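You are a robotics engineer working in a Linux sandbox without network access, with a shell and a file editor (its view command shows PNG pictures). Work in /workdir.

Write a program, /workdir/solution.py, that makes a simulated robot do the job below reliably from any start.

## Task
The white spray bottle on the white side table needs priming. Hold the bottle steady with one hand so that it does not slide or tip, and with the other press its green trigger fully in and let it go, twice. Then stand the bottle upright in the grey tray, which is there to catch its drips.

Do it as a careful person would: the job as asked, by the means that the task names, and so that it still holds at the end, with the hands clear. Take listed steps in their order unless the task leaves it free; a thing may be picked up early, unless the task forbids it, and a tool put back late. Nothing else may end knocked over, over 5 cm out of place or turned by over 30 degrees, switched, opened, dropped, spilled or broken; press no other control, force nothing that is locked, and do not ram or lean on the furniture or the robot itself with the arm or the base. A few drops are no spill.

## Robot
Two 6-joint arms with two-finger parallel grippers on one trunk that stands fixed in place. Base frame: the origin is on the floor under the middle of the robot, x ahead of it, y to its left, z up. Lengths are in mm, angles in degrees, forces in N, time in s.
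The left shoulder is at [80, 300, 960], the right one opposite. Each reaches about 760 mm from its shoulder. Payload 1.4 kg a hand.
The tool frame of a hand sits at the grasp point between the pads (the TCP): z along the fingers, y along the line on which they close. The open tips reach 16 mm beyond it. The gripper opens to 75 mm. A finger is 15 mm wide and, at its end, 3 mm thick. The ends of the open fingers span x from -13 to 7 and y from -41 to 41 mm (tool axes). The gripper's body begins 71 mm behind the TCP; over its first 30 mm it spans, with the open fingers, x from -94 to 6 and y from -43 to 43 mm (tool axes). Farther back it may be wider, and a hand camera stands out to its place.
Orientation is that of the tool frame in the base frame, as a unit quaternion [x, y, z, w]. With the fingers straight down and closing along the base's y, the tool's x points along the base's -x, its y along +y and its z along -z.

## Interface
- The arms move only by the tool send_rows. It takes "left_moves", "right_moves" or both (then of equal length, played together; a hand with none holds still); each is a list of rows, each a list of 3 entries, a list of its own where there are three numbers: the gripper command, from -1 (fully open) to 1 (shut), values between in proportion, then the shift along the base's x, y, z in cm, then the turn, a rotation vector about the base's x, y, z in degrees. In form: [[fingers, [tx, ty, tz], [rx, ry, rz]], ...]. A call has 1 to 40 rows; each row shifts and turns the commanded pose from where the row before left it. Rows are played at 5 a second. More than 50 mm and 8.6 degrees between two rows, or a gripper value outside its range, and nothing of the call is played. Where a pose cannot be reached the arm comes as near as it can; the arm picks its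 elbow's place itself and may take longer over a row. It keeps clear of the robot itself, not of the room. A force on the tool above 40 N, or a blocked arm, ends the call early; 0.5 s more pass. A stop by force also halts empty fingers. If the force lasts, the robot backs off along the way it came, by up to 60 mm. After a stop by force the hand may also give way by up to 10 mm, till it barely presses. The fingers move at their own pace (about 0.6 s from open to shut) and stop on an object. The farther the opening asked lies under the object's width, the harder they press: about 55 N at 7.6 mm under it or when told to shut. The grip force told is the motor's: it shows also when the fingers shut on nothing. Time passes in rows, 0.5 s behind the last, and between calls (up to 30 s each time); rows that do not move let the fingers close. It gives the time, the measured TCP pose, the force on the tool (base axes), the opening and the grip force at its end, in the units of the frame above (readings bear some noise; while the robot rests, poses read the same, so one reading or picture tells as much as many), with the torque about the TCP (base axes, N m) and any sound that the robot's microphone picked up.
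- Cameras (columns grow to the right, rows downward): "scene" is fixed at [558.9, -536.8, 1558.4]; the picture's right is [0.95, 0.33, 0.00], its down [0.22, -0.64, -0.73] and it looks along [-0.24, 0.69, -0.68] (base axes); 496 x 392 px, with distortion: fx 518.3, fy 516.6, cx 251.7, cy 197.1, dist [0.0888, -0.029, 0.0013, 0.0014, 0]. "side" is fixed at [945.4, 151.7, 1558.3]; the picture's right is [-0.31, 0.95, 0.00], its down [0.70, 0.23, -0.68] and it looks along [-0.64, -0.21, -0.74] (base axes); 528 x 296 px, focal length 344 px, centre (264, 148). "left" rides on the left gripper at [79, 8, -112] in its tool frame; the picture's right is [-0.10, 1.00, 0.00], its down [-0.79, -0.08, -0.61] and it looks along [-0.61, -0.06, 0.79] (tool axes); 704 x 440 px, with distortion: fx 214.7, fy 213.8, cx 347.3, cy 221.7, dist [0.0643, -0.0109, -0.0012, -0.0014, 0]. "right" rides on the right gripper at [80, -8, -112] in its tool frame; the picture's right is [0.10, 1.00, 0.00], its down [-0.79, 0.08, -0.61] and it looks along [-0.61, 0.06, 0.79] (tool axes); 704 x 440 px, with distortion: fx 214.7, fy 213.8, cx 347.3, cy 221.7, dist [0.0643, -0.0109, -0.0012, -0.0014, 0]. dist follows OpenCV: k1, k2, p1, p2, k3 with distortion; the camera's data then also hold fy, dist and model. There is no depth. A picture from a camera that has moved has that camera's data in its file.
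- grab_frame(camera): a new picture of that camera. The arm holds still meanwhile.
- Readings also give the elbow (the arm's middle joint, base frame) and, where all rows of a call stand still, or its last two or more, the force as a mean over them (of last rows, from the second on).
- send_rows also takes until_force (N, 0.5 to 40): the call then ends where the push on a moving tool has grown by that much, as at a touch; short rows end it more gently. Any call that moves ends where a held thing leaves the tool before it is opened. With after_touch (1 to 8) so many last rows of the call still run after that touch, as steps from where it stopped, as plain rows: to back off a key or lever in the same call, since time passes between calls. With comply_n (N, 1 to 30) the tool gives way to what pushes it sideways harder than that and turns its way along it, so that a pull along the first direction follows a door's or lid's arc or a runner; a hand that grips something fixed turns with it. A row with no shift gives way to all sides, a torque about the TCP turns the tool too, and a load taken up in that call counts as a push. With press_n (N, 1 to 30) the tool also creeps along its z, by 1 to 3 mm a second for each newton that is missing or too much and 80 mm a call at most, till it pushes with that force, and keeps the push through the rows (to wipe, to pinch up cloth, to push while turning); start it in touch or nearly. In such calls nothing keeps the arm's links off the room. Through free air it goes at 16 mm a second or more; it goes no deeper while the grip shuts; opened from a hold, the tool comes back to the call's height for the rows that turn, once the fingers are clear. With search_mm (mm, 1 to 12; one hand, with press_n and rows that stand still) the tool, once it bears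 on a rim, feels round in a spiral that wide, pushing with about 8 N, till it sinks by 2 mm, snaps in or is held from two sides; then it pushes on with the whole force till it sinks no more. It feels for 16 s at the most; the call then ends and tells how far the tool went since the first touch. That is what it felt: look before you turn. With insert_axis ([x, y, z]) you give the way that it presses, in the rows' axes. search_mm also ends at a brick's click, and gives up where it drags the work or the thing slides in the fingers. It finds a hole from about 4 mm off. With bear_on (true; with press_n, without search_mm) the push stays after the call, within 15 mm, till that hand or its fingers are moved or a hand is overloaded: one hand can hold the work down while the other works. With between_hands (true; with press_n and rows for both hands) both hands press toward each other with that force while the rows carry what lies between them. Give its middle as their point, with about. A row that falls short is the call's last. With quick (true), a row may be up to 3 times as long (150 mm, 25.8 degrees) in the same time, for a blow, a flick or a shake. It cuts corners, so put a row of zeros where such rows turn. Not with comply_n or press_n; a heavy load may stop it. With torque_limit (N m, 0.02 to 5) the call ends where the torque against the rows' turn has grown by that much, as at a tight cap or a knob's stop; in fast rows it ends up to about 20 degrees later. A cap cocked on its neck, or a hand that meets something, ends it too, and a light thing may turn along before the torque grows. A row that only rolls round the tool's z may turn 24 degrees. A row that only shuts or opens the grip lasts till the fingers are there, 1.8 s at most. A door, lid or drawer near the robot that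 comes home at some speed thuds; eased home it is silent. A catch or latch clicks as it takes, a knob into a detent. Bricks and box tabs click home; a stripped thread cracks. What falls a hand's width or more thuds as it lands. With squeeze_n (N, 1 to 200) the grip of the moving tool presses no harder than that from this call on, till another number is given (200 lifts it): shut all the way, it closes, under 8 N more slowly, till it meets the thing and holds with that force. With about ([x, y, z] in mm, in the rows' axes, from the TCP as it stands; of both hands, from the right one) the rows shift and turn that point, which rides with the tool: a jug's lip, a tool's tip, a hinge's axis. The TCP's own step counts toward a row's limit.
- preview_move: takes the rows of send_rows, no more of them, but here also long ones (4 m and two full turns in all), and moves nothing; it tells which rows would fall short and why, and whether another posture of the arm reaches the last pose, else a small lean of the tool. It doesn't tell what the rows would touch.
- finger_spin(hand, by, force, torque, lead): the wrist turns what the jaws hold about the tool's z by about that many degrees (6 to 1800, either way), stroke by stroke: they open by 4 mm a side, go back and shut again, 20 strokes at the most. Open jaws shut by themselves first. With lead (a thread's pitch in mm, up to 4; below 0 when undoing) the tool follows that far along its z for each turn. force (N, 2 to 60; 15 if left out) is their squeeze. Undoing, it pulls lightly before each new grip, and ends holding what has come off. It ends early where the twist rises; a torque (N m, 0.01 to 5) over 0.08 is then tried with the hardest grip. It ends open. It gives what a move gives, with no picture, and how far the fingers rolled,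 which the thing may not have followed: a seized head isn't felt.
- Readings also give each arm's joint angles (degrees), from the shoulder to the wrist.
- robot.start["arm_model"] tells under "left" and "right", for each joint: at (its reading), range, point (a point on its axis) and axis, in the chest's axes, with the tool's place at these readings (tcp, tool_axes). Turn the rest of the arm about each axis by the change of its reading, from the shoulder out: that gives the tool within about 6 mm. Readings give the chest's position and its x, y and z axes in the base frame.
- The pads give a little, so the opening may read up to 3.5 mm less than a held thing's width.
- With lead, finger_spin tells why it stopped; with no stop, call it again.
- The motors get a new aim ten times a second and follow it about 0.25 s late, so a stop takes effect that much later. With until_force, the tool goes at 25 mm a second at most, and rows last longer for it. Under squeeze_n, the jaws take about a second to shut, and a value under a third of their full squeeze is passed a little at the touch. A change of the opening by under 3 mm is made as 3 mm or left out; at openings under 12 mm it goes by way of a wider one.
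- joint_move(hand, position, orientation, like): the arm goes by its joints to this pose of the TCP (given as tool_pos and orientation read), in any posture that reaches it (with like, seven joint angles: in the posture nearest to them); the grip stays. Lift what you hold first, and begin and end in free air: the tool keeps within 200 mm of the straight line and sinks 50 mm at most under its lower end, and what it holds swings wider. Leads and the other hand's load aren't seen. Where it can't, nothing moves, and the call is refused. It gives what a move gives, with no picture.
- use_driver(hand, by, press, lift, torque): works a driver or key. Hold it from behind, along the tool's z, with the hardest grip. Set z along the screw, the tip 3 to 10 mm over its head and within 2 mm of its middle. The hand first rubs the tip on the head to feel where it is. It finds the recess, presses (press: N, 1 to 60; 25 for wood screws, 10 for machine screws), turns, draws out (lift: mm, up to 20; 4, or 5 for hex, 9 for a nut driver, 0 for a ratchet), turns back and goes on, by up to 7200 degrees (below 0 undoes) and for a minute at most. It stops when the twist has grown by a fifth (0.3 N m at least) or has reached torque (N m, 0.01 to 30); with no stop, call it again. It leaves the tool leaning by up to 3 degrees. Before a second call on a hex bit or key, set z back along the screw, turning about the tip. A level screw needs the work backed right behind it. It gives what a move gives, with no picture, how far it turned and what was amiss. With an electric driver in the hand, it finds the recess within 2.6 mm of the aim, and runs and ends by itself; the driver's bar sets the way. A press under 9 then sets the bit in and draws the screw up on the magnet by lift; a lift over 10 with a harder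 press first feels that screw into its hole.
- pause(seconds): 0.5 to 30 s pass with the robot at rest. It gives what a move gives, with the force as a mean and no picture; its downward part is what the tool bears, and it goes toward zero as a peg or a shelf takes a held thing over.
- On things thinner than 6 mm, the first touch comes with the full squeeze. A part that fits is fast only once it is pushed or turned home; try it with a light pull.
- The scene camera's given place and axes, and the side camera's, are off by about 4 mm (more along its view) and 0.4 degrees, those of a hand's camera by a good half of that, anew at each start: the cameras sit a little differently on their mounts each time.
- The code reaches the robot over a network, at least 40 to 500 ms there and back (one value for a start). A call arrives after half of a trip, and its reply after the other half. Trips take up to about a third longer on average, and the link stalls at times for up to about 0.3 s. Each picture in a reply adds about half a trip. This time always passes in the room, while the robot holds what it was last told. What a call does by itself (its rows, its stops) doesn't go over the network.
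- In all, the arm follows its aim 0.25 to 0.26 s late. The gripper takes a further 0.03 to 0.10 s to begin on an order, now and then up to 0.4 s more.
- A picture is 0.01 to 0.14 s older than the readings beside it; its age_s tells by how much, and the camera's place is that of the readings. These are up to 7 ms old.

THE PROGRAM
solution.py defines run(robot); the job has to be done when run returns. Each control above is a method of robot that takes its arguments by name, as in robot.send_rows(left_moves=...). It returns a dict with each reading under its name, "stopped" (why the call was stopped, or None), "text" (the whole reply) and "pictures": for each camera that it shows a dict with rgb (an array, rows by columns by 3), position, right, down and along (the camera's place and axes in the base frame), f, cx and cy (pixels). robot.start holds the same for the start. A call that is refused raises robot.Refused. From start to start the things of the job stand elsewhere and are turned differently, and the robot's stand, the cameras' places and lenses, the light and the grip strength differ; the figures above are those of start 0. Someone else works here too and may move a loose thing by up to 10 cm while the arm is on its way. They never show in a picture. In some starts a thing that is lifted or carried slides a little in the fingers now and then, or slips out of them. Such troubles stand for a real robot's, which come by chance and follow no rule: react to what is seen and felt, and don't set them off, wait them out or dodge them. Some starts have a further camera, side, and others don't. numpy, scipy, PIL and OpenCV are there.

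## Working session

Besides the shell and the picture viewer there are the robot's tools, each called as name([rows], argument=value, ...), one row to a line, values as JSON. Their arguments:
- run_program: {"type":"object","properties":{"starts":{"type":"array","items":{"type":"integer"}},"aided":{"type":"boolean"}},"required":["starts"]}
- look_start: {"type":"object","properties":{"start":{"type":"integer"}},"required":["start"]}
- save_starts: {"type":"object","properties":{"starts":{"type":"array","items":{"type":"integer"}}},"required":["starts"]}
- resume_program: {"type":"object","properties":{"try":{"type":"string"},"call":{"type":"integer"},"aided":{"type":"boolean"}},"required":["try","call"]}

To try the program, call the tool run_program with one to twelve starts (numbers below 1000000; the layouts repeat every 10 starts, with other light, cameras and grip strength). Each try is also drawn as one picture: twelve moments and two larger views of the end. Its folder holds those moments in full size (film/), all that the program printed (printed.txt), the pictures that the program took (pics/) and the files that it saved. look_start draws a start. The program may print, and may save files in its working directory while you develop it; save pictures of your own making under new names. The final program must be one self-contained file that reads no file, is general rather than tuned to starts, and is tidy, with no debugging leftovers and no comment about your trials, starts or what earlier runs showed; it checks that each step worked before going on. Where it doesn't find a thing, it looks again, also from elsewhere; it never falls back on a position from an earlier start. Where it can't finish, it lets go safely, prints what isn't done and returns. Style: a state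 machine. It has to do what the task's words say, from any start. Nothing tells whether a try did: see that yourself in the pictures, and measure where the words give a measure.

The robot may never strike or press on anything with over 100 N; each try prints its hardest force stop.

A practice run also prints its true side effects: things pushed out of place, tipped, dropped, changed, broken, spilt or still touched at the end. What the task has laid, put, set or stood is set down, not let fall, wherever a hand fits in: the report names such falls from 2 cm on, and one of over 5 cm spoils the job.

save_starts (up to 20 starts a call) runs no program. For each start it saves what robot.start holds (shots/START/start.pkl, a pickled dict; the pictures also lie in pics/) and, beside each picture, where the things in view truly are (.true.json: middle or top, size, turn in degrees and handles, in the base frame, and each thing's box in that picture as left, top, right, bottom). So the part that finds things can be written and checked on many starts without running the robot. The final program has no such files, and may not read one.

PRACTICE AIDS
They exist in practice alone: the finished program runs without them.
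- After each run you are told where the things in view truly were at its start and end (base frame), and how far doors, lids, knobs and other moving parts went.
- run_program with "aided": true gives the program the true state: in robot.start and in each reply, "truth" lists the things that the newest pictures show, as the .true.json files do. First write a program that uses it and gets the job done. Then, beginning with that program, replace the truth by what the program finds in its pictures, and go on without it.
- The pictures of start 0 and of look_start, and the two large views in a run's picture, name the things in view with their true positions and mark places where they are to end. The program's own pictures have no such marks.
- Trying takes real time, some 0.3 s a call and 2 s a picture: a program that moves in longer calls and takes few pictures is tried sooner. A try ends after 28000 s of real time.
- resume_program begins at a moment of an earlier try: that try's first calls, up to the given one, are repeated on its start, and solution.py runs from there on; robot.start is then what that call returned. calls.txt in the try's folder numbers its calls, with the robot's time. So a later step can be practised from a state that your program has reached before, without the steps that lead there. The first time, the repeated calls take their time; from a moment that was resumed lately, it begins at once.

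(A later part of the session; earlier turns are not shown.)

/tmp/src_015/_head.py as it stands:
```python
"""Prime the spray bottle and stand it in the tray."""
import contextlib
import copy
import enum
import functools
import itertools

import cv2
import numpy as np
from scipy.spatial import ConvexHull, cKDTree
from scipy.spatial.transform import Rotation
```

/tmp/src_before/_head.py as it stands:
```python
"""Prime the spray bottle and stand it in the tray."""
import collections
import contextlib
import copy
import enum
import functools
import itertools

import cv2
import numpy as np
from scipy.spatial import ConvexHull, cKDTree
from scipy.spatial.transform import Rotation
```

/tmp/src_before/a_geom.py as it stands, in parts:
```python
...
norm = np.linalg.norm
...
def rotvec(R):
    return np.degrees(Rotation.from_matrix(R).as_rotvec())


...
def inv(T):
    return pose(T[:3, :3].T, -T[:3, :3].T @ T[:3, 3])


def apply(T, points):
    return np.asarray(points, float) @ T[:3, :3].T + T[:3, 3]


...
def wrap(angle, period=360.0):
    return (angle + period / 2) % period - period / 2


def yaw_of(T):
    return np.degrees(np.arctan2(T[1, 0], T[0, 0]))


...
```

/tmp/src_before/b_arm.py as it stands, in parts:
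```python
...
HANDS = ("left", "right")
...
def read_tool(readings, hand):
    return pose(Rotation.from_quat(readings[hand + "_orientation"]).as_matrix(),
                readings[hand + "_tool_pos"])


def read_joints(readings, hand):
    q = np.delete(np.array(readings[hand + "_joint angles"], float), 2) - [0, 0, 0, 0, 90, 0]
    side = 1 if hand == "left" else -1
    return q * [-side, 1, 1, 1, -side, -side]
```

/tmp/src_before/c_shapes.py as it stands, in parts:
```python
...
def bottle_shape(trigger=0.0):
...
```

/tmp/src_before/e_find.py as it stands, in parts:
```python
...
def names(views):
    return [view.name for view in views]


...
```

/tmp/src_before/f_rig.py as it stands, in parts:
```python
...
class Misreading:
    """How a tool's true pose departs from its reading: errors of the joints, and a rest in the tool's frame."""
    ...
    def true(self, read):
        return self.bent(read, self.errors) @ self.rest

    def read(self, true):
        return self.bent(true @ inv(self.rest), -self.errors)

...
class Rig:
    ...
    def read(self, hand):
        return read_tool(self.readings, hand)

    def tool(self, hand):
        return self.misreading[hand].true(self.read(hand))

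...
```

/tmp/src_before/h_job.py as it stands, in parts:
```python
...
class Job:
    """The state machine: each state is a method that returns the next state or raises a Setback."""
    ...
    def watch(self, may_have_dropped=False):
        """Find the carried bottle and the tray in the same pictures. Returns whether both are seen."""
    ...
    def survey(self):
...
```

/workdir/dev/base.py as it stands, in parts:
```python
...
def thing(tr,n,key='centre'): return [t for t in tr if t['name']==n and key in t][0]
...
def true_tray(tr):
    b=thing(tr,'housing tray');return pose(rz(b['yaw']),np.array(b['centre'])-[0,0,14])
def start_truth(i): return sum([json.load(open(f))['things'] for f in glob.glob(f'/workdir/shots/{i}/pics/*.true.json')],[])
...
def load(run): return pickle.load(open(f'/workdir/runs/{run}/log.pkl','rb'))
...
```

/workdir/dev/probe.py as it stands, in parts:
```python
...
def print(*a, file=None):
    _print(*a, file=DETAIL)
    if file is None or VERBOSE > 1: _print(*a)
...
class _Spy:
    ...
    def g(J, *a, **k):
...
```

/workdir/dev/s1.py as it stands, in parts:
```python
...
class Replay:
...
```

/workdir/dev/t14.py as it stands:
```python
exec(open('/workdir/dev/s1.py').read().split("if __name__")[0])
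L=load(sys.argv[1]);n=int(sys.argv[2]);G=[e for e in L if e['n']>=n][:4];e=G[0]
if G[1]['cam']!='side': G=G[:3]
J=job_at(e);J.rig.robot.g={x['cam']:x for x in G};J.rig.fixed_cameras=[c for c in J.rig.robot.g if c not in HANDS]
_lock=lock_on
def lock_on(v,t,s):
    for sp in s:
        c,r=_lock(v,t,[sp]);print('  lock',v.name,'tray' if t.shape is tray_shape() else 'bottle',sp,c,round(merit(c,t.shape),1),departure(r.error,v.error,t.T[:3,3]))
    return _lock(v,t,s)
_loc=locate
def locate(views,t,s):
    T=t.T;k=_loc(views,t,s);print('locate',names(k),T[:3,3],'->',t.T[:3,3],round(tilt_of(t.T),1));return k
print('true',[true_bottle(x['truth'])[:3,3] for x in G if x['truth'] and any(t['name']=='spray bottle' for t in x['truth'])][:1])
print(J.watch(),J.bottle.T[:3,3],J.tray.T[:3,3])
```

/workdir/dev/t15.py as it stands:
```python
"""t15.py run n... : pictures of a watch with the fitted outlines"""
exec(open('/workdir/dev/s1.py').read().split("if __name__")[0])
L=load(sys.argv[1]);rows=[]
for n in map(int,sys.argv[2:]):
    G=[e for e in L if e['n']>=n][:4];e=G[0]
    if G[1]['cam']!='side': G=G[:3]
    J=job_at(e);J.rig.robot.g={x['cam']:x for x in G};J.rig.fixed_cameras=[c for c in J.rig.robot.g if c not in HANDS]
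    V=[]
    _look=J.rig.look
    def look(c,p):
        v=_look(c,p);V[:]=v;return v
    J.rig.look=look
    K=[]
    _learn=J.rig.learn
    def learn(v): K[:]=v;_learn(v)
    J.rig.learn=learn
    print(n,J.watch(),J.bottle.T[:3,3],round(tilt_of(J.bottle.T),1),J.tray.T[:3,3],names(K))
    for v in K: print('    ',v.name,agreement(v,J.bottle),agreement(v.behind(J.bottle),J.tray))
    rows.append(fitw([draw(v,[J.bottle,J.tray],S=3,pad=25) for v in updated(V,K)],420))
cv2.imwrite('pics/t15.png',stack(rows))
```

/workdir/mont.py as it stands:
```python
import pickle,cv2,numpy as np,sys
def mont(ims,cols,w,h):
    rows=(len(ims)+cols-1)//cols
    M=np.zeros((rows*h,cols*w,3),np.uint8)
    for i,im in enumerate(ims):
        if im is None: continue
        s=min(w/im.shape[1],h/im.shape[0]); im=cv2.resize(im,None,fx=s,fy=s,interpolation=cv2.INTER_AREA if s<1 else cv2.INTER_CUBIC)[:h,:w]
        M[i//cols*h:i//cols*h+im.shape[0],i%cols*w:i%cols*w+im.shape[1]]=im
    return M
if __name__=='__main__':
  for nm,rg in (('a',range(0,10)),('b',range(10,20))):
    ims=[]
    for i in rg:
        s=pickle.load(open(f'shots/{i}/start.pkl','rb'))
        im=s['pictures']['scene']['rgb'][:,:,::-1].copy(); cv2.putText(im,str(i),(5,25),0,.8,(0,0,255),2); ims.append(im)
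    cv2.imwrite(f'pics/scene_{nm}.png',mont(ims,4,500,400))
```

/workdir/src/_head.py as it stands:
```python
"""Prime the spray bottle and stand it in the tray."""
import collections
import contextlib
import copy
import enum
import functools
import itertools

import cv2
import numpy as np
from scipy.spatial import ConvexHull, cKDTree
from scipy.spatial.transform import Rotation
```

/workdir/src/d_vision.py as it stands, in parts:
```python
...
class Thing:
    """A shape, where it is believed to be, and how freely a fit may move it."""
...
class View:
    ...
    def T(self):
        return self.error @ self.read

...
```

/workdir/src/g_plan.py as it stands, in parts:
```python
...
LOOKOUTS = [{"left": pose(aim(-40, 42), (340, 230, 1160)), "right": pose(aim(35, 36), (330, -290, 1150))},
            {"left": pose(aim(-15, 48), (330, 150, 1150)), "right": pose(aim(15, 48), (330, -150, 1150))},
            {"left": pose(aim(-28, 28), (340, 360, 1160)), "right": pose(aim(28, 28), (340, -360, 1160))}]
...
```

```bash
cd /workdir; python dev/t15.py 029_start50 200 204 209; python dev/t14.py 029_start50 200; cut -c1-200 runs/029_start53/detail.txt | sed -n '/#153 plan/,/#195/p' | grep -v bring
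```

```text
200 False [568.3  40.4 858.8] 1.3 [575.7 102.5 819.6] ['scene', 'side']
     scene [76.5 79.6] [16. 19.]
     side [14.  14.8] [0. 0.]
204 False [568.2  40.9 860.4] 1.2 [575.7 102.5 819.6] ['scene', 'side', 'left']
     scene [75.5 81.5] [17. 19.]
     side [14.  15.4] [0. 0.]
     left [44.  76.1] [0. 0.]
209 False [569.   40.1 861. ] 1.1 [575.7 102.5 819.6] ['scene', 'side', 'left']
     scene [70.8 76. ] [17. 19.]
     side [14.  14.9] [0. 0.]
     left [49.8 81.4] [0. 0.]
true []
  lock scene tray 0 [19. 20.] 8.2 [-0.3 -0.1 -0.  -0.   0.   0. ]
  lock scene tray 32 [16. 21.] 4.7 [-1.3  4.2 -2.9 -0.  -0.3  0.6]
  lock side tray 0 [0. 0.] 0.0 [-0.  0. -0.  0.  0.  0.]
  lock side tray 32 [0. 0.] 0.0 [-0.  0. -0.  0.  0.  0.]
  lock right tray 0 [ 5. 39.] -16.1 [ 9.4 -0.4  7.5  0.6 -0.5 -0.8]
  lock right tray 32 [12. 19.] 1.7 [ -4.7  -3.2 -26.5  -1.6   0.4   0.9]
locate ['scene'] [575.7 102.5 819.6] -> [576.3 103.  819.6] 0.0
  lock scene tray 48 [ 8. 21.] -3.3 [-20.4   0.    2.5   0.1   0.4   0.5]
  lock side tray 48 [12. 67.] -24.2 [-63.1  20.3   6.2   0.9   2.4  -0.1]
  lock right tray 48 [30. 43.] 6.8 [-10.7 107.2 -31.3  -5.6  -3.7   5.6]
locate [] [534. 296. 820.] -> [534. 296. 820.] 0.0
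  lock scene tray 48 [10. 23.] -2.4 [-33.5  20.1  19.    1.3  -0.2   2.1]
  lock side tray 48 [10. 64.] -24.6 [-43.6  28.1 -12.9   1.4   2.1  -0.7]
  lock right tray 48 [22. 41.] -0.1 [-17.3  91.5 -17.6  -2.9   1.1   2. ]
locate [] [534. 296. 820.] -> [534. 296. 820.] 0.0
  lock scene tray 48 [20. 29.] 4.3 [-34.   22.9  24.8   0.9   2.9  -1.2]
  lock side tray 48 [13. 67.] -23.2 [-49.6  21.   -9.2   0.9   2.   -0.1]
  lock right tray 48 [12. 35.] -6.9 [-57.7  -1.6 -31.5   0.2   3.4   1. ]
locate [] [534. 296. 820.] -> [534. 296. 820.] 0.0
  lock scene tray 48 [23. 51.] -4.5 [-43.3   1.8  -3.3  -0.    1.    1.2]
  lock side tray 48 [22. 72.] -16.9 [ -1.7 -43.2 -22.2  -2.1   0.2   0.5]
  lock right tray 48 [15. 50.] -12.0 [41.9  0.4  5.6 -1.3 -2.9 -0.6]
locate [] [566. 368. 820.] -> [566. 368. 820.] 0.0
  lock scene tray 48 [24. 46.] -0.8 [-18.4 -23.2 -32.5  -1.6   0.7   0.4]
  lock side tray 48 [16. 72.] -22.9 [  3.9 -29.2  -4.   -0.2   1.   -4.2]
  lock right tray 48 [15. 40.] -6.6 [ 0.8 -7.1 -0.   0.5  0.5 -1.1]
locate [] [566. 368. 820.] -> [566. 368. 820.] 0.0
  lock scene tray 48 [0. 0.] 0.0 [-0. -0. -0.  0.  0.  0.]
  lock side tray 48 [19. 54.] -10.2 [ 13.4  47.2 -38.    1.1   1.6   4.4]
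  lock right tray 48 [18. 55.] -11.7 [-40.2   4.6  12.2   0.2  -1.5   2.6]
locate [] [ 614. -232.  820.] -> [ 614. -232.  820.] 0.0
  lock scene tray 48 [0. 0.] 0.0 [-0. -0. -0.  0.  0.  0.]
  lock side tray 48 [ 4. 58.] -27.3 [56.3 -0.7 19.2  0.  -2.3  0.1]
  lock right tray 48 [18. 60.] -14.4 [-42.   29.6  10.3   1.5   1.9  -0.3]
locate [] [ 614. -232.  820.] -> [ 614. -232.  820.] 0.0
  lock scene tray 48 [0. 0.] 0.0 [-0. -0. -0.  0.  0.  0.]
  lock side tray 48 [ 2. 58.] -29.3 [-17.2 -12.1  -3.5  -0.4   0.7  -0.2]
  lock right tray 48 [13. 62.] -20.5 [ 16.8 -43.2   6.2  -1.3  -0.8   3.5]
locate [] [ 614. -232.  820.] -> [ 614. -232.  820.] 0.0
  lock scene tray 48 [ 8. 28.] -7.1 [-33.7 -40.1 -36.9  -2.1   0.9   1.2]
  lock side tray 48 [ 8. 33.] -9.8 [-44.2  -6.6 -13.1  -0.5   1.7   1.2]
  lock right tray 48 [29. 45.] 4.7 [ -7.4  -5.2 -39.5  -3.3  -0.9   0.1]
locate [] [526. 184. 820.] -> [526. 184. 820.] 0.0
  lock scene tray 48 [11. 14.] 3.4 [-37.5  34.1  41.9   2.    0.9   1.2]
  lock side tray 48 [10. 50.] -17.0 [-37.9 -56.1   0.2  -2.5   1.2   0.7]
  lock right tray 48 [30. 42.] 7.3 [ -7.1   4.4 -28.5  -6.7  -4.1   3. ]
locate ['scene'] [526. 184. 820.] -> [564.3 118.3 820. ] 0.0
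  lock scene tray 0 [10. 17.] 0.8 [-0.1  0.2  0.2  0.   0.   0. ]
  lock scene tray 32 [18. 20.] 7.2 [-12.2   8.7   8.6   0.4   0.3   0.4]
  lock side tray 0 [0. 0.] 0.0 [-0.  0. -0.  0.  0.  0.]
  lock side tray 32 [0. 0.] 0.0 [-0.  0. -0.  0.  0.  0.]
  lock right tray 0 [ 7. 37.] -13.0 [-2.6  0.1 -3.  -0.4  0.   0.4]
  lock right tray 32 [11. 20.] 0.2 [-17.    9.9 -25.3  -1.5   0.8   1.5]
locate ['scene'] [564.3 118.3 820. ] -> [576.3 103.  820. ] 0.0
  lock scene tray 48 [28. 64.] -6.6 [-16.  -29.3  14.2  -0.3   2.8  -3.8]
  lock side tray 48 [ 2. 16.] -6.6 [-18.6 -11.2  -5.1  -0.2   0.7  -0.8]
  lock right tray 48 [12. 23.] -0.4 [ 12.1 -54.  -49.2  -0.6   0.1  -1.3]
locate [] [569.6  38.7 820. ] -> [569.6  38.7 820. ] 0.0
  lock scene tray 48 [24. 60.] -8.4 [ -6.6 -17.4 -14.1  -0.6   2.9  -2.3]
  lock side tray 48 [ 7. 15.] -1.1 [ 2.3 -7.4  1.6 -0.4 -0.1  0.2]
  lock right tray 48 [ 4. 38.] -16.5 [-14.5 -19.9 -16.   -0.3   0.8  -0.3]
locate [] [569.6  38.7 820. ] -> [569.6  38.7 820. ] 0.0
  lock scene tray 48 [20. 49.] -6.5 [  7.8 -25.8  -6.5  -1.   -1.6   2.6]
  lock side tray 48 [ 5. 15.] -3.1 [  5.1 -21.5   5.2  -0.7  -0.3  -0.6]
  lock right tray 48 [16. 26.] 2.0 [ 15.9 -47.3 -37.4  -1.4  -1.1   0.4]
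locate [] [569.6  38.7 820. ] -> [569.6  38.7 820. ] 0.0
  lock scene bottle 0 [64.5 76.5] 32.9 [-1.6 -0.4 -1.1 -0.  -0.2  0.2]
  lock scene bottle 30 [74.  79.9] 41.1 [ 0.9 -0.7 -0.8  0.1 -1.  -0.4]
  lock side bottle 0 [14.2 14.8] 8.2 [-3.1 -3.7 -0.8 -0.1  0.1 -0.1]
  lock side bottle 30 [14.  14.8] 7.9 [-5.8 -3.5  2.7 -0.2  0.2 -0.3]
  lock right bottle 0 [ 2.2 67.8] -25.7 [ 1.6  0.3  5.6  0.2 -0.7  0.1]
  lock right bottle 30 [ 8.  72.8] -22.0 [-26.6  18.4  16.9   1.6   1.2   1.1]
  lock left bottle 0 [25.2 70.1] -3.7 [-4.9  2.4 -3.   0.3  0.3  0.2]
  lock left bottle 30 [34.  79.6] 1.2 [ 11.7 -19.3  -7.6  -5.5  -4.4   1.3]
locate ['scene', 'side'] [569.6  38.7 859.5] -> [568.4  40.4 858.9] 1.3
False [568.3  40.4 858.8] [575.7 102.5 819.6]
#153 plan left az180/p-0/w30 (array([714. , 105.2, 822.6]), 149)
   tray [714.  105.2] 149 stamp [718. 320. 820.]
#158 195s   sight l dq [ 0.2  0.2  0.2 -1.8  0.2 -1.9] [3.2 1.1 0.8] B [549.5  34.4 819.6] -170 t0.0
#164 201s   close l dq [-0.   0.3  0.2 -2.   0.1 -2. ] B [549.5  34.4 819.6] -170 t0.0 | l [ -0.6  -2.5 -76.9] [ 0.3 -0.2 -0.5] w65.6 f0.0
#167 204s   close l dq [-0.1  0.3  0.2 -1.7  0.1 -2.3] B [549.5  34.4 819.6] -170 t0.0 | l [ -0.5  -0.8 -40. ] [-0.   0.3  0.1] w65.6 f0.0
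#169 206s   close l dq [-0.   0.2  0.2 -1.3  0.4 -2.6] B [549.5  34.4 819.6] -170 t0.0 | l [-0.9  0.1 -0.3] [ 0.3  0.5 -0.2] w65.6 f0.1
#170 209s pick B [549.5  34.4 819.6] -170 t0.0 | l [-0.9  0.1  0.7] [ 0.6  0.5 -0.2] w32.6 f56.4
#177 215s lift B [548.4  36.7 835.6] -170 t0.6 | l [-0.9  0.1  0.7] [ 0.6  0.5 -0.2] w32.6 f56.2
#181 215s   watch tray [715.  105.6] 149 F[3.0, -1.9, -9.4] B [548.2  35.9 827.3] -169 t1.6 | l [-9.1  4.5 -0.5] [ 1.2  0.1 -1.1] w32.6 f56.2
#181 215s take_aim B [548.2  35.9 827.3] -169 t1.6 | l [-9.1  4.5 -0.5] [ 1.2  0.1 -1.1] w32.6 f56.2
#191 223s carry B [611.1  31.3 862.9] 180 t0.2 | l [-9.1  4.5 -0.5] [ 1.2  0.1 -1.1] w32.6 f56.3
#195 223s   watch tray [714.6 105.4] 149 F[5.4, -4.7, -7.6] B [606.4  28.7 859.8] 179 t1.5 | l [-12.1   5.9  -1.9] [ 0.  -1.5 -0.8] w32.6 f56.3
```

View /workdir/pics/t15.png

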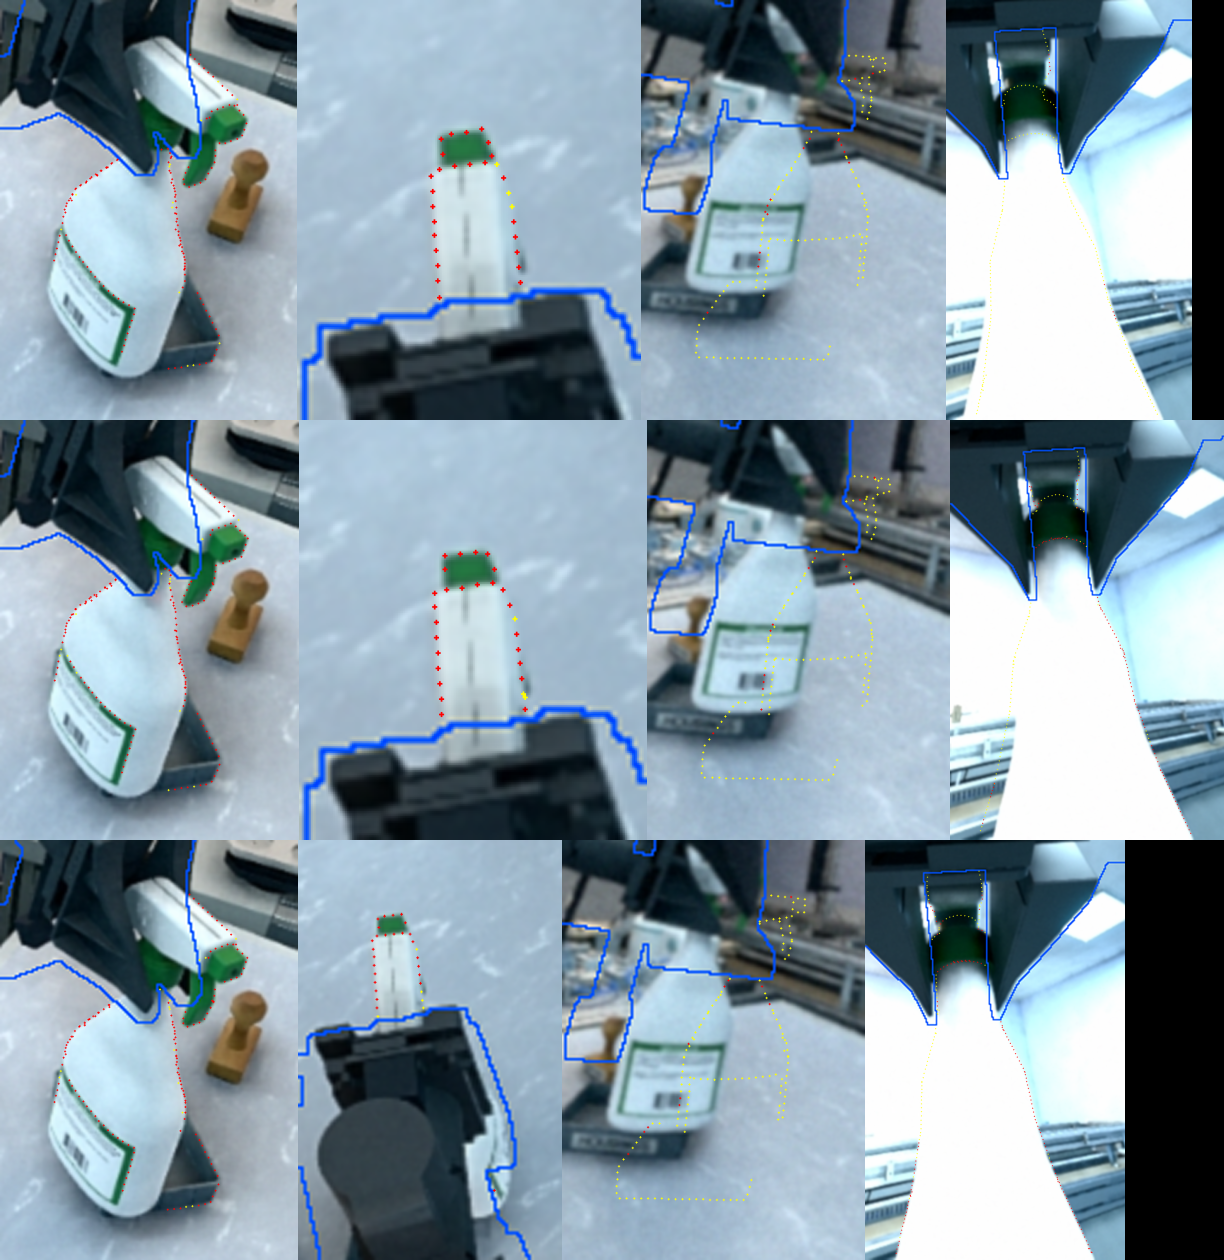

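```bash
cd /workdir; cat > dev/t16.py <<'E'
"""offsets of the hands through a log"""
exec(open('/workdir/dev/base.py').read())
L=load(sys.argv[1]);last={}
for e in L:
    for h in HANDS:
        O=e['offset'][h];x=np.r_[O[:3,3],rotvec(O[:3,:3])]
        if h not in last or norm((x-last[h])/[5,5,5,1.5,1.5,1.5])>1: print(e['n'],e['state'],e['cam'],h,x,'carrier',e['carrier'],'q',read_joints(e['r'],h));last[h]=x
E
python dev/t16.py 029_start50 | grep ' right \[' ; python dev/t15.py 029_start50 170 181 188
```

```text
5 survey scene right [ 0.  0. -0.  0. -0.  0.] carrier None q [-16.2 -20.7  92.1  66.7 -39.  -35.2]
10 hold right right [ 0.2  3.9 -1.2 -1.6  1.6 -0.2] carrier None q [ 25.2 -30.  102.5  46.2  -1.9  -1.6]
15 hold right right [ 5.  -0.6  3.  -1.6  3.5 -0.8] carrier None q [ 27.2 -24.7 112.7  28.3   0.3   0.4]
24 reach_trigger left right [ 8.3 -3.8  1.7 -2.5  2.7 -1.4] carrier None q [ 28.6 -11.6 111.3  16.7   2.5   0.9]
77 survey scene right [ 1.1  1.   2.2 -3.2  0.4  0.2] carrier None q [-15.1 -23.5  94.3  64.7 -35.8 -33.8]
82 pick right right [ 2.8  5.5  1.1 -1.9  1.4  0.1] carrier None q [ 24.3 -49.6 134.5  23.7  -2.7  -1.3]
86 pick right right [ 5.8 -3.2  1.3 -2.3  3.9 -1.4] carrier None q [ 29.5 -38.1 143.1   0.7   3.8   1.4]
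108 carry right right [10.9 -6.2  1.1 -3.4  4.8 -1.8] carrier right q [ 32.3 -14.6 132.5 -11.7  11.2   4.2]
114 carry right right [10.3 -9.4  2.7 -2.8  4.7 -3.2] carrier right q [ 41.1  -1.8 120.5 -10.7  33.4  13.3]
143 survey scene right [-11.1  21.   -2.6  -9.   -0.9   3.1] carrier None q [-16.3 -24.3  97.1  60.9 -31.7 -34.8]
266 pick left right [-2.3  9.4 -1.1 -2.   0.4  0.7] carrier None q [-16.3 -24.5  96.8  61.1 -31.6 -34.9]
299 carry left right [ 5.4  0.2 -0.9 -2.4  2.  -0.2] carrier left q [ 26.9 -10.   91.8  46.8 -12.8 -11.6]
350 survey scene right [-4.4  2.4 -2.9 -2.8  1.4  0.9] carrier None q [-15.2 -24.1  98.1  60.6 -36.9 -33.5]
170 True [466.1 -48.6 834. ] 0.4 [575.3 103.  819.5] ['scene', 'side']
     scene [84.5 87.2] [77. 83.]
     side [22.2 25.1] [54. 63.]
181 True [528.  -21.6 858.9] 0.6 [575.6 102.7 819.6] ['scene', 'side']
     scene [84.  87.2] [47. 50.]
     side [13.5 14.6] [53. 63.]
188 True [529.9 -17.7 861.1] 0.1 [575.7 102.5 819.6] ['scene', 'side']
     scene [82.2 87.2] [45. 49.]
     side [13.2 14.5] [50. 63.]
```

View /workdir/pics/t15.png

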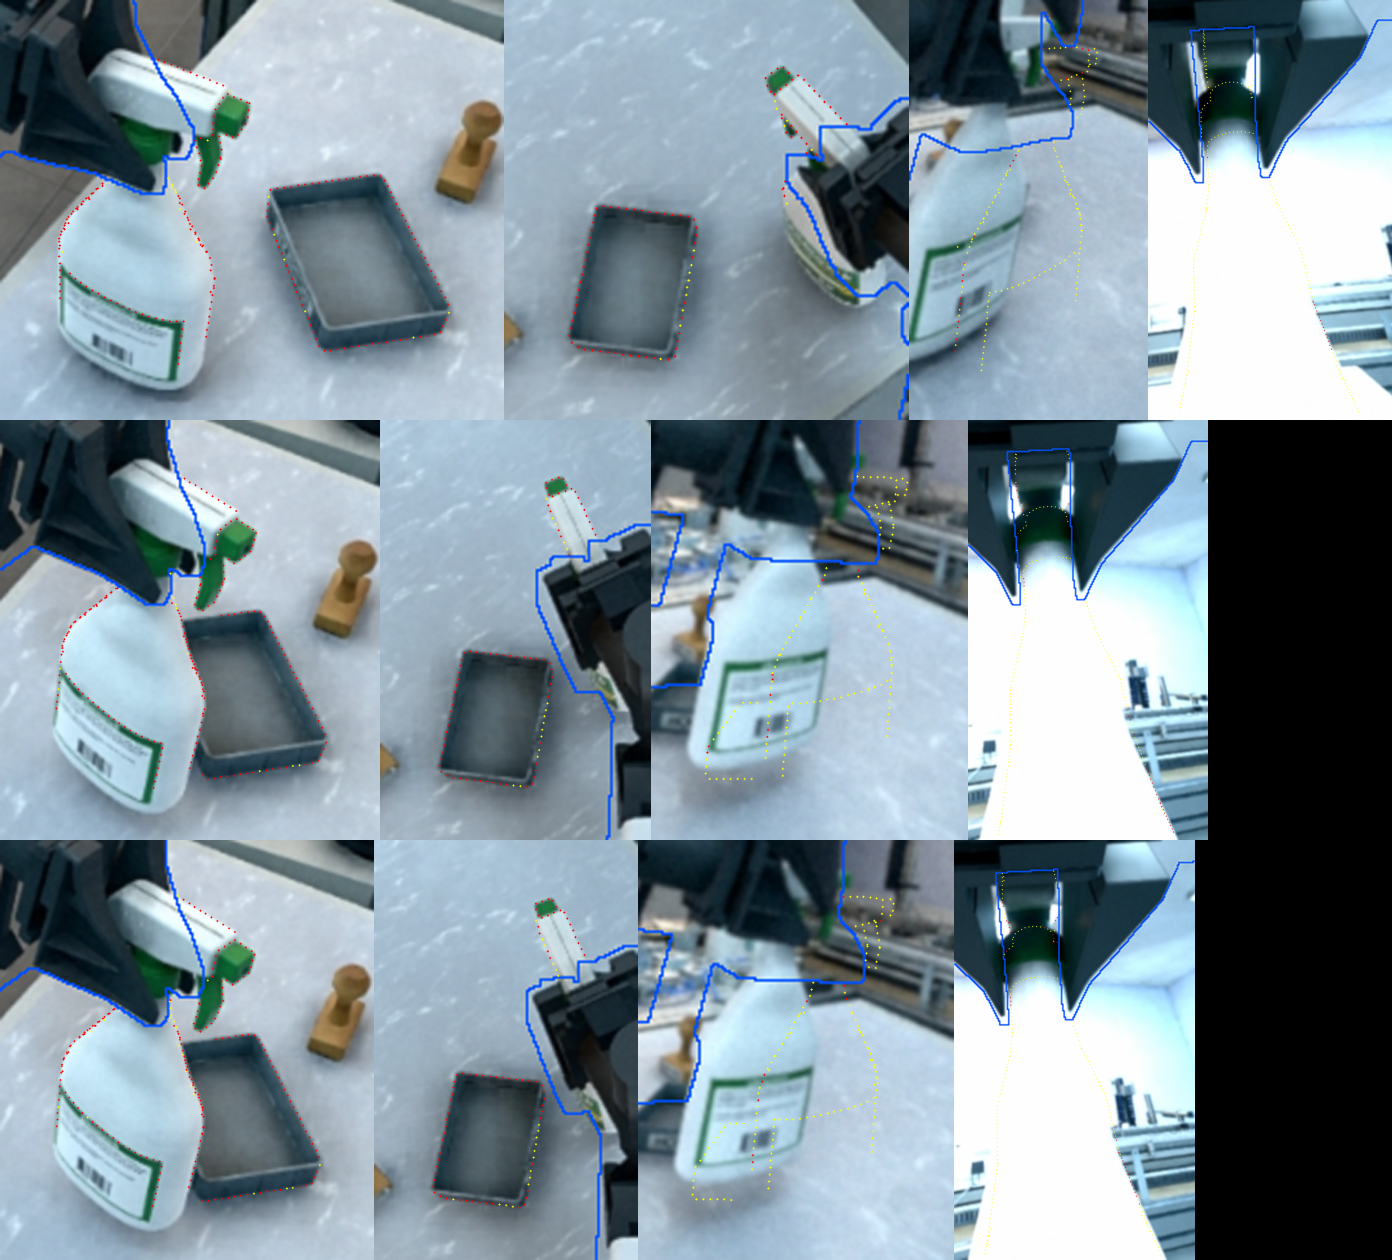

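```bash
cd /workdir; cat > dev/s6.py <<'E'
"""how well does the pick-time model predict the carried bottle? (aided logs)"""
exec(open('/workdir/dev/base.py').read())
for run in sys.argv[1:]:
    L=load(run);cur=None;out=''
    for k,e in enumerate(L):
        h=e['carrier']
        if not h:
            if cur and out: print(run[1:3],run[9:],out)
            cur=None;out='';continue
        if cur is None:
            M=Misreading(h);R=read_tool(e['r'],h)
            p=L[k-1];Rp=read_tool(p['r'],h);M.learn(R,R@e['offset'][h]);cur=(M,e['in_hand'])
        if e['cam']!='scene' or not e['truth']: continue
        try: b=thing(e['truth'],'spray bottle')
        except IndexError: continue
        M,ih=cur;T=M.true(read_tool(e['r'],h));B=T@ih
        d=np.array(b['centre'])-apply(B,[2.3,0,135]);dy=wrap(b['yaw']+180-yaw_of(B))
        out+=f" {e['state'][0]}({d@B[:3,0]:.0f},{d@B[:3,1]:.0f},{d[2]:.0f}|{dy:.0f},{b['tilt']})"
    if out: print(run[1:3],run[9:],out)
E
python dev/s6.py 023_start2 023_start3 024_start22 024_start23 024_start24 024_start25 024_start28 024_start29 025_start30 025_start32 025_start34 025_start35 025_start37 025_start38 025_start39; for r in 029_start5? 026_start4[0234579]; do :; done; for r in runs/029_start5? ; do echo $r; grep ' watch tray' $r/detail.txt | sed 's/.*| //; s/ w[0-9].*//' | tr -s ' ' | tr '\n' ';' | cut -c1-900; echo; done
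```

```text
23 2  t(1,-0,-5|1,1) t(-1,-1,-6|0,1) t(-0,0,-7|0,1) t(-1,0,-5|0,1) t(-1,2,-6|0,1) l(-1,-1,-1|0,0)
23 3  t(1,1,-4|-0,1) t(-4,-6,-4|0,2) l(-5,-8,1|-0,1)
23 3  t(-0,1,-4|-1,1) t(2,4,-5|-0,2) t(3,3,-5|-1,1) t(2,5,-4|-0,2) t(2,5,-4|-1,1) l(2,4,-1|-0,0)
24 22  t(0,-3,-5|1,1) t(1,-3,-5|1,1) t(-0,-1,-4|1,0) t(-1,-3,-5|2,1) t(-0,-3,-7|1,1) t(-1,-6,-6|2,1) l(-0,-6,-1|1,0)
24 23  t(-1,0,-5|-0,1) t(-7,-8,-4|0,1) l(-7,-10,0|0,1)
24 23  t(-1,0,-3|-1,1) t(2,3,-5|-1,1) t(2,3,-5|-1,0) t(0,6,-5|0,1) t(0,6,-4|-1,0) l(1,4,-1|-0,0)
24 24  t(-1,9,-5|-1,1) t(-8,13,-1|2,3) t(-13,15,1|2,1) t(-17,19,3|3,1) t(-18,19,0|2,1) t(-18,19,-1|3,1) l(-26,20,6|3,2)
24 25  t(2,-1,-3|-0,1) t(1,-2,-2|-0,0) t(3,-0,-5|1,1) l(3,-1,-3|0,0)
24 28  t(-4,-6,-3|-0,1) t(-5,-8,-2|-0,0) l(-5,-8,-0|-0,0)
24 28  t(-5,-3,0|-0,1) t(-14,11,-9|5,2) t(-15,7,-11|6,1) t(-16,6,-11|5,0) l(-13,8,-7|5,0)
24 29  t(2,-2,-4|1,1) t(-0,-6,-7|1,1) t(0,-5,-6|0,1) t(-2,-4,-6|1,1) t(-6,-3,-6|1,0) l(-6,-3,-2|1,0)
25 30  t(3,4,-3|-0,1) t(3,5,-1|1,2) t(6,9,-1|1,1) l(6,8,1|0,1)
25 30  t(3,2,-3|-1,1) t(1,2,-4|-1,2) t(1,4,-1|-1,1) t(-1,6,-1|0,1) t(-0,7,-2|1,0) l(1,7,3|-0,1)
25 32  t(2,2,-6|-0,1) t(1,2,-7|-0,1) t(2,0,-6|-0,0) l(2,-1,-2|-0,0)
25 34  t(4,11,-6|-1,1)
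25 34  t(5,12,-5|-2,1) t(0,18,-2|-5,2) t(-6,23,-0|-5,2) t(-6,23,-1|-4,0) l(-7,24,3|-5,1)
25 35  t(13,-4,-3|1,1) t(12,-4,-3|0,2)
25 35  t(0,1,-3|-2,1) t(-3,-1,-5|-5,2) t(-4,-2,-7|-8,3) t(-5,-2,-8|-8,0) l(-4,-1,-5|-8,1)
25 37  r(-11,2,1|-0,1) l(-11,-1,0|-0,1)
25 37  t(-1,1,-2|-0,1) t(-1,1,1|-0,1) t(-3,3,0|1,0) t(-4,3,1|2,0) t(-4,4,2|1,0) l(-4,4,3|2,0)
25 38  t(-6,-7,1|-1,0) t(-5,-7,4|-1,2) t(-5,-6,3|-1,0) t(-6,-6,4|-1,0) t(-6,-6,4|-1,0) t(-13,4,-2|-2,4) t(-14,6,-4|-1,1) l(-13,4,-2|-1,1)
25 39  r(3,-3,0|2,1) l(3,-3,1|2,0)
25 39  t(-0,-0,-3|1,1) t(-2,-4,-5|1,0) t(-3,-4,-6|0,0) t(-7,-2,-5|0,0) t(-8,-2,-5|0,0) l(-9,-1,-1|1,1)
runs/029_start50
r [ 0.5 -0.4 -0.3] [-1.6 -0.2 -0.1];r [ 4.8 -5.6 -1.8] [-1.1 -0.3 -1.1];r [ 0.8 -0.7 -0.3] [-4.8 1.7 -0.6];l [-6.1 2.2 0.5] [-0.6 -0.6 -0.8];l [-9. 2.2 1.8] [-2.7 -0.6 -0.7];l [-8.5 1.5 1.7] [-2.7 -0.6 -0.6];l [-9. -2. 0.9] [-2.1 -1.4 0.3];l [-1.3 -0.6 2.7] [-3.6 -1.3 -1.2];l [0.8 0.7 1.5] [-3.6 -1.3 -1.1];l [1. 0.8 1.2] [-3.7 -1.4 -1.2];l [0.8 0.7 1.2] [-4.5 -1.3 -1.2];l [1.8 0.9 1. ] [-4.4 -1.2 -1.2];l [ 1.9 1.4 -0.2] [-4.8 -1.1 -1.4];l [ 5.7 1. -0.1] [-4.6 -0.7 -1.5];l [-4. 2.2 3.3] [-3.7 1.1 -0.5];l [-0.6 -0.7 4.9] [-4.8 0.6 -1. ];l [ 0.6 -0.2 5.2] [-5. 0.9 -1. ];l [ 0.8 -0.3 4.8] [-4.4 0.5 -0.9];l [0.7 0.5 5.5] [-7.7 -0.6 -1.8];

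runs/029_start51
r [-4.7 1.6 -1.6] [ 0.2 -0.9 0. ];r [-14.3 5.5 7.4] [ 0.6 -3.2 -6.4];r [-17.6 4.5 7.6] [ 0.9 -2.8 -7. ];r [-17.3 4.2 9.4] [ 1. -2.2 -7.5];r [-16. 7.1 9.9] [ 0.4 -2.3 -7. ];r [-2. 0.1 -0.2] [-0.3 0.5 0.3];r [-2.1 -0.1 0.1] [0.6 0.3 0.1];r [-2.4 0.4 0.9] [0.5 0.4 0.1];r [-1.8 0.2 -0.4] [ 1.7 0.3 -0.2];r [-2.1 0.2 -0. ] [ 1.9 0.2 -0.2];r [-2.6 0.4 0.7] [ 2.2 0.1 -0.3];

runs/029_start52
r [-7.3 0.1 1.7] [ 0.3 -0.7 -0.5];r [-7. -0.4 1.8] [ 0.2 -0.7 -0.5];r [ 0.7 -0.2 -0.3] [ 0.6 -0.1 -0.2];r [-1.3 1. 2.3] [ 0.1 0.4 -0.2];

runs/029_start53
r [ 1.8 -0.2 0.6] [ 1.5 -0. 0. ];r [ 1.1 -7. -6.2] [ 0.3 -0.1 1.5];r [ 5.5 -8.3 -6.2] [0.5 0.4 1.2];l [-9.1 4.5 -0.5] [ 1.2 0.1 -1.1];l [-12.1 5.9 -1.9] [ 0. -1.5 -0.8];l [-12.8 6. -3.9] [-0.6 -1.8 -0.7];l [-11.3 5.5 -1.2] [ 1.6 -2.1 1.6];l [-5.4 10.4 -0.8] [ 4.5 -2.7 4.2];l [-6.2 8.9 -0.3] [ 2.4 -1.1 1.4];l [-7.8 8.6 -0.3] [ 5.5 -2.3 3. ];l [-6.5 9.2 -1.3] [ 1.8 -1.4 0.9];l [-8.4 9.2 0.4] [ 4.2 -2.3 3.8];l [-1.1 11.3 0.5] [ 4. -0.9 2.4];

runs/029_start54
l [-4.8 0.4 0.5] [ 0.6 -0.5 -0.1];l [-4.6 -1.9 0.1] [-0.3 -0.4 0.5];l [ 1.9 0.2 -2.5] [-3.1 0.2 0.8];l [ 2.2 -0.1 -2.2] [-3.2 0.1 1. ];l [ 2.1 -0. -2.5] [-3.6 -0.1 1.1];

runs/029_start55
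r [-2.2 1. -1.2] [ 1.1 -1.3 -0.6];r [-1.3 0.5 -1.6] [ 0.7 -1.2 -0.9];r [-6.4 -0.6 4.4] [-0.2 -1.4 -0.9];r [-6.5 -1. 5.2] [-0.5 -1.3 -1.1];r [-4. -0.8 6.1] [-0.3 -0.7 -0.7];

runs/029_start56
r [-4.5 -2.2 0.3] [ 0.2 0. -0.4];r [ 3.3 -0.7 -2.9] [-1. 0.5 0.4];r [ 2.5 -0.5 -2. ] [-1. 0.3 0.4];l [-4.3 -0.6 -1.2] [-0.1 0.1 -0.9];l [-6.4 4.8 -3.4] [-1. -1.2 -0.6];l [-5.6 0.8 -1.6] [ 0.7 -1.3 1.2];l [-0.9 1. -4. ] [-0.9 -0.2 0.7];l [-3.2 0.5 -4.1] [-1.3 -0.3 1. ];l [-4.2 1.5 -3. ] [0.9 0. 1.1];

runs/029_start57
l [1. 0.4 1.2] [ 1. 0.4 -0.5];l [1.2 0.4 0.9] [ 2.1 0.2 -0. ];l [1. 0.3 1.2] [3. 0.9 0.3];l [-0.2 0.7 -1.3] [ 0.5 -3. -0.5];l [ 0.2 0.7 -1.7] [ 0.3 -3.1 -0.4];l [ 0.1 0.6 -1.7] [ 0.2 -3.4 -0.3];l [ 0.3 0.7 -1.7] [ 0.5 -3.3 -0.4];

runs/029_start58
l [ 0.9 0.4 -1.3] [-0.7 -0.1 -0.1];l [-2.5 4.9 -2.6] [-1.6 0.2 -0.5];l [ 0. 3.8 -2.9] [-1.4 0.6 -0.2];r [ 0.3 1.1 -0.9] [-0.5 0.4 1.2];r [-1.6 -4.2 4.2] [-0.1 0.4 2.6];r [ 2.8 -0.3 1.1] [-0.5 -1.5 -0.1];r [ 2.6 -0.3 1.3] [-0.3 -1.4 -0.1];r [ 3.3 -0.2 7.3] [-2.6 0.9 -0. ];

runs/029_start59
r [-8.4 3.4 0.1] [-0.3 -0.3 0.3];r [-11.1 1.8 -4.5] [ 0.5 -1.3 0.1];r [ 0.9 -0.2 -1.8] [-0.1 1.8 0.1];r [ 0.9 -0.2 -1.1] [0.2 0.8 0.5];r [ 1.1 -0.3 -1.4] [0.1 0.7 0.5];
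```

```bash
cd /workdir; cat > dev/s7.py <<'E'
"""fully sequential replay of surveys and watches; error of the bottle's middle relative to the tray"""
exec(open('/workdir/dev/s1.py').read().split("if __name__")[0])
if os.path.exists(os.environ.get('PATCH','-')): exec(open(os.environ['PATCH']).read())
noside=int(os.environ.get('NOSIDE',0))
END={50:(576,103),51:(437,223),52:(696,35),53:(722,120),54:(586,35),55:(601,-86),56:(670,129),57:(445,46),58:(631,-28),59:(698,-47)}
def tb(g,name='spray bottle'):
    for x in g:
        if x['truth'] and any(t['name']==name and 'centre' in t for t in x['truth']): return x['truth']
ALL=[];t0=time.process_time();FAIL=0
for run in sys.argv[1:]:
    L=load(run);n=int(run[9:]);out=run[1:3]+'/'+run[9:];Tt=true_tray(start_truth(n%10));errs=[];i=0
    R=Replay();J=Job(R);K=[];_learn=J.rig.learn
    def learn(v): K.extend(v);_learn(v)
    J.rig.learn=learn
    lastlower=max([e['n'] for e in L if e['state']=='lower'],default=0)
    while i<len(L):
        e=L[i];g=[e];J.rig.readings=e['r']
        if e['state'] in('hold','reach_trigger','pick','press','let_go'): J.carrier=None
        if e['carrier'] and not J.carrier:
            h=J.carrier=e['carrier'];J.rig.misreading[h].learn(J.rig.read(h),J.rig.read(h)@e['offset'][h]);J.in_hand=J.as_gripped=e['in_hand'];J.bottle=Thing(bottle_shape(),e['B'])
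        if e['cam']!='scene' or e['state'] not in('survey','take_aim','lower','recover'): i+=1;continue
        while i+len(g)<len(L) and L[i+len(g)]['n']==g[-1]['n']+1 and L[i+len(g)]['cam'] not in [x['cam'] for x in g]: g.append(L[i+len(g)])
        i+=len(g);tr=tb(g)
        if noside: g=[x for x in g if x['cam']!='side']
        R.g={x['cam']:x for x in g};J.rig.fixed_cameras=[c for c in R.g if c not in HANDS];K.clear()
        if e['state']=='survey':
            J.travel=lambda *a:None;LO=LOOKOUTS[:];LOOKOUTS[1:]=[]
            try: J.survey();ok=True
            except Setback: ok=False
            LOOKOUTS[:]=LO
        else:
            if e['state']=='recover' and e['in_hand'] is not None: J.in_hand=inv(J.rig.tool(J.carrier))@read_tool(e['r'],J.carrier)@e['offset'][J.carrier]@e['in_hand']
            ok=J.watch(e['state']=='recover') or J.watch(True)
        miss=''.join({'scene':'C','side':'S','left':'L','right':'R'}[c] for c in R.g if c not in names(K) and (c!=e['carrier']))
        if not ok: out+=' '+e['state'][0]+'!';FAIL+=1;continue
        centre=thing(tr,'spray bottle')['centre'] if tr else np.r_[END[n],958] if n in END and g[-1]['n']>=lastlower else None
        if tb(g,'housing tray'): Tt=true_tray(tb(g,'housing tray'))
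        if centre is not None:
            d=(apply(J.bottle.T,[2.3,0,135])-centre-(J.tray.T-Tt)[:3,3])@Tt[:3,:3]
            if norm(centre[:2]-Tt[:2,3])<40: out+=f' {e["state"][0]}({d[0]:.0f},{d[1]:.0f},{d[2]:.0f})';errs.append((e['state']!='survey',*d))
            else: out+=f' {e["state"][0]}{norm(d):.0f}'
        else: out+=' '+e['state'][0]
        if miss: out+='-'+miss
    print(out,flush=True);ALL+=errs
A=np.array(ALL);W=A[A[:,0]==1][:,1:];print('watch rms',np.sqrt((W**2).mean(0)),'max',abs(W).max(0),'n',len(W),'fails',FAIL,'cpu',round(time.process_time()-t0))
E
cat > dev/s7.sh <<'E'
#!/bin/bash
cd /workdir; export OMP_NUM_THREADS=1 OPENBLAS_NUM_THREADS=1
python dev/s7.py 023_start2 023_start3 024_start22 024_start23 024_start24 024_start25 024_start28 024_start29 029_start50 029_start51 029_start52 029_start53 > /tmp/a1 2>&1 &
python dev/s7.py 025_start30 025_start32 025_start34 025_start35 025_start37 025_start38 025_start39 029_start5{4,5,6,7,8,9} > /tmp/a2 2>&1 ; wait; cat /tmp/a1 /tmp/a2
E
chmod +x dev/s7.sh; time dev/s7.sh
```

```text
23/2 s1 s1 t3 t2 t2 t2 t(-2,-0,1) l(-2,-0,0)-C s(-1,-0,-2)
23/3 s2 s1 t1 t2 l1 s1 t3 t5 t6 t(-0,1,-2) t(0,-1,-1) l(0,0,-1) s(1,2,-3)
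24/22 s6-C s3-C t2 t3 t8-S t(-3,0,2)-C t(-4,0,0)-C t(-3,1,2)-C l(-3,1,1)-C s(-0,-1,-3)
24/23 s2-C s1-C t2 t1 l1 s1 t3 t2 t2 t(-1,1,-2) t(-1,1,-2) l(-1,0,-1) s(-1,1,-2)
24/24 s1 s2 s2 t1 t2 t2 t(-0,1,-1) t(0,0,-2) t(0,-0,-1) l(-0,0,-1)-S s(-1,1,-3)
24/25 s0 s0 t1 t1 t(0,1,0) l(0,0,1) s(-1,1,-2)
24/28 s1 s0 t1 t1 l1 s1 t1 t(-0,0,-1) t(-1,1,-1) t(-1,1,-1) l(-0,0,-1) s(-1,2,-3)
24/29 s4-C s1-C t3-C t1-C t1-C t2-C t(0,2,1)-CS l(1,5,2)-CS s(0,1,-3)
29/50 s s t t l s t t t t t r t t t t l s t t t t l(1,-0,0) s(1,-0,-3)-L
29/51 s t t t t l s s t t t t t l(0,-1,-2) s(-0,-0,-2)
29/52 s s t t t l(-2,0,-0) s(-1,0,-3)
29/53 s s t t l s t t t t t t t-C t-C t-C l(-5,-13,2) s(1,-1,-2)
watch rms [1.7 2.8 1.3] max [ 5.2 13.3  2.4] n 28 fails 0 cpu 149
25/30 s7 s1 t2 t2 t2 l2 s2 t2 t1 t(1,-1,-1) t(-0,-0,-2) t(-0,-0,-1) l(0,-0,-2) s(1,-1,-3)
25/32 s1 s1 t1 t1 t(-2,-1,1) l(-1,-1,1) s(0,0,-2)
25/34 s1 s3 s3 s3 t4 s2 t4 t3 t(-1,3,0) t(-2,2,-0) l(-2,1,-1) s(-2,3,-3)
25/35 s8-C s10-C s8-C t9 t12 s4 t3 t6 t(-0,1,-0) t(-0,2,0) l(0,3,0) s(-2,-0,-3)
25/37 s2 r1 l1 s2 s1 t5 t3 t9 t(0,-0,0) t(-0,1,1) l(0,0,0) s(2,-5,-3)
25/38 s2 s2 t3 t2 t2 t3 t3 t(-1,-1,-2) t(-2,-1,-3) l(-1,-0,-2) s(2,-1,-3)
25/39 s2 s1 r2 l2 s1 t2 t1 t2 t(1,-2,-2)-C t(1,0,-1)-C l(-0,2,-0)-C s(0,0,-4)
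29/54 s s t t t t l(-0,0,-1) s(-1,1,-3)
29/55 s s t t t t l(0,2,2) s(0,-2,-3)
29/56 s s t t l s s t t t t t l(-1,1,-1) s(-0,-0,-3)
29/57 s t t l s s t t t l(1,1,1)-S s(0,3,0)
29/58 s s t t l s t t t t l(-5,2,0) s(-0,1,-2)
29/59 s s t t t t l(1,-2,-3) s(0,-1,-3)
watch rms [1.4 1.4 1.3] max [5.3 2.5 2.8] n 27 fails 0 cpu 133
real	2m35.503s
user	4m41.269s
sys	0m1.077s
```

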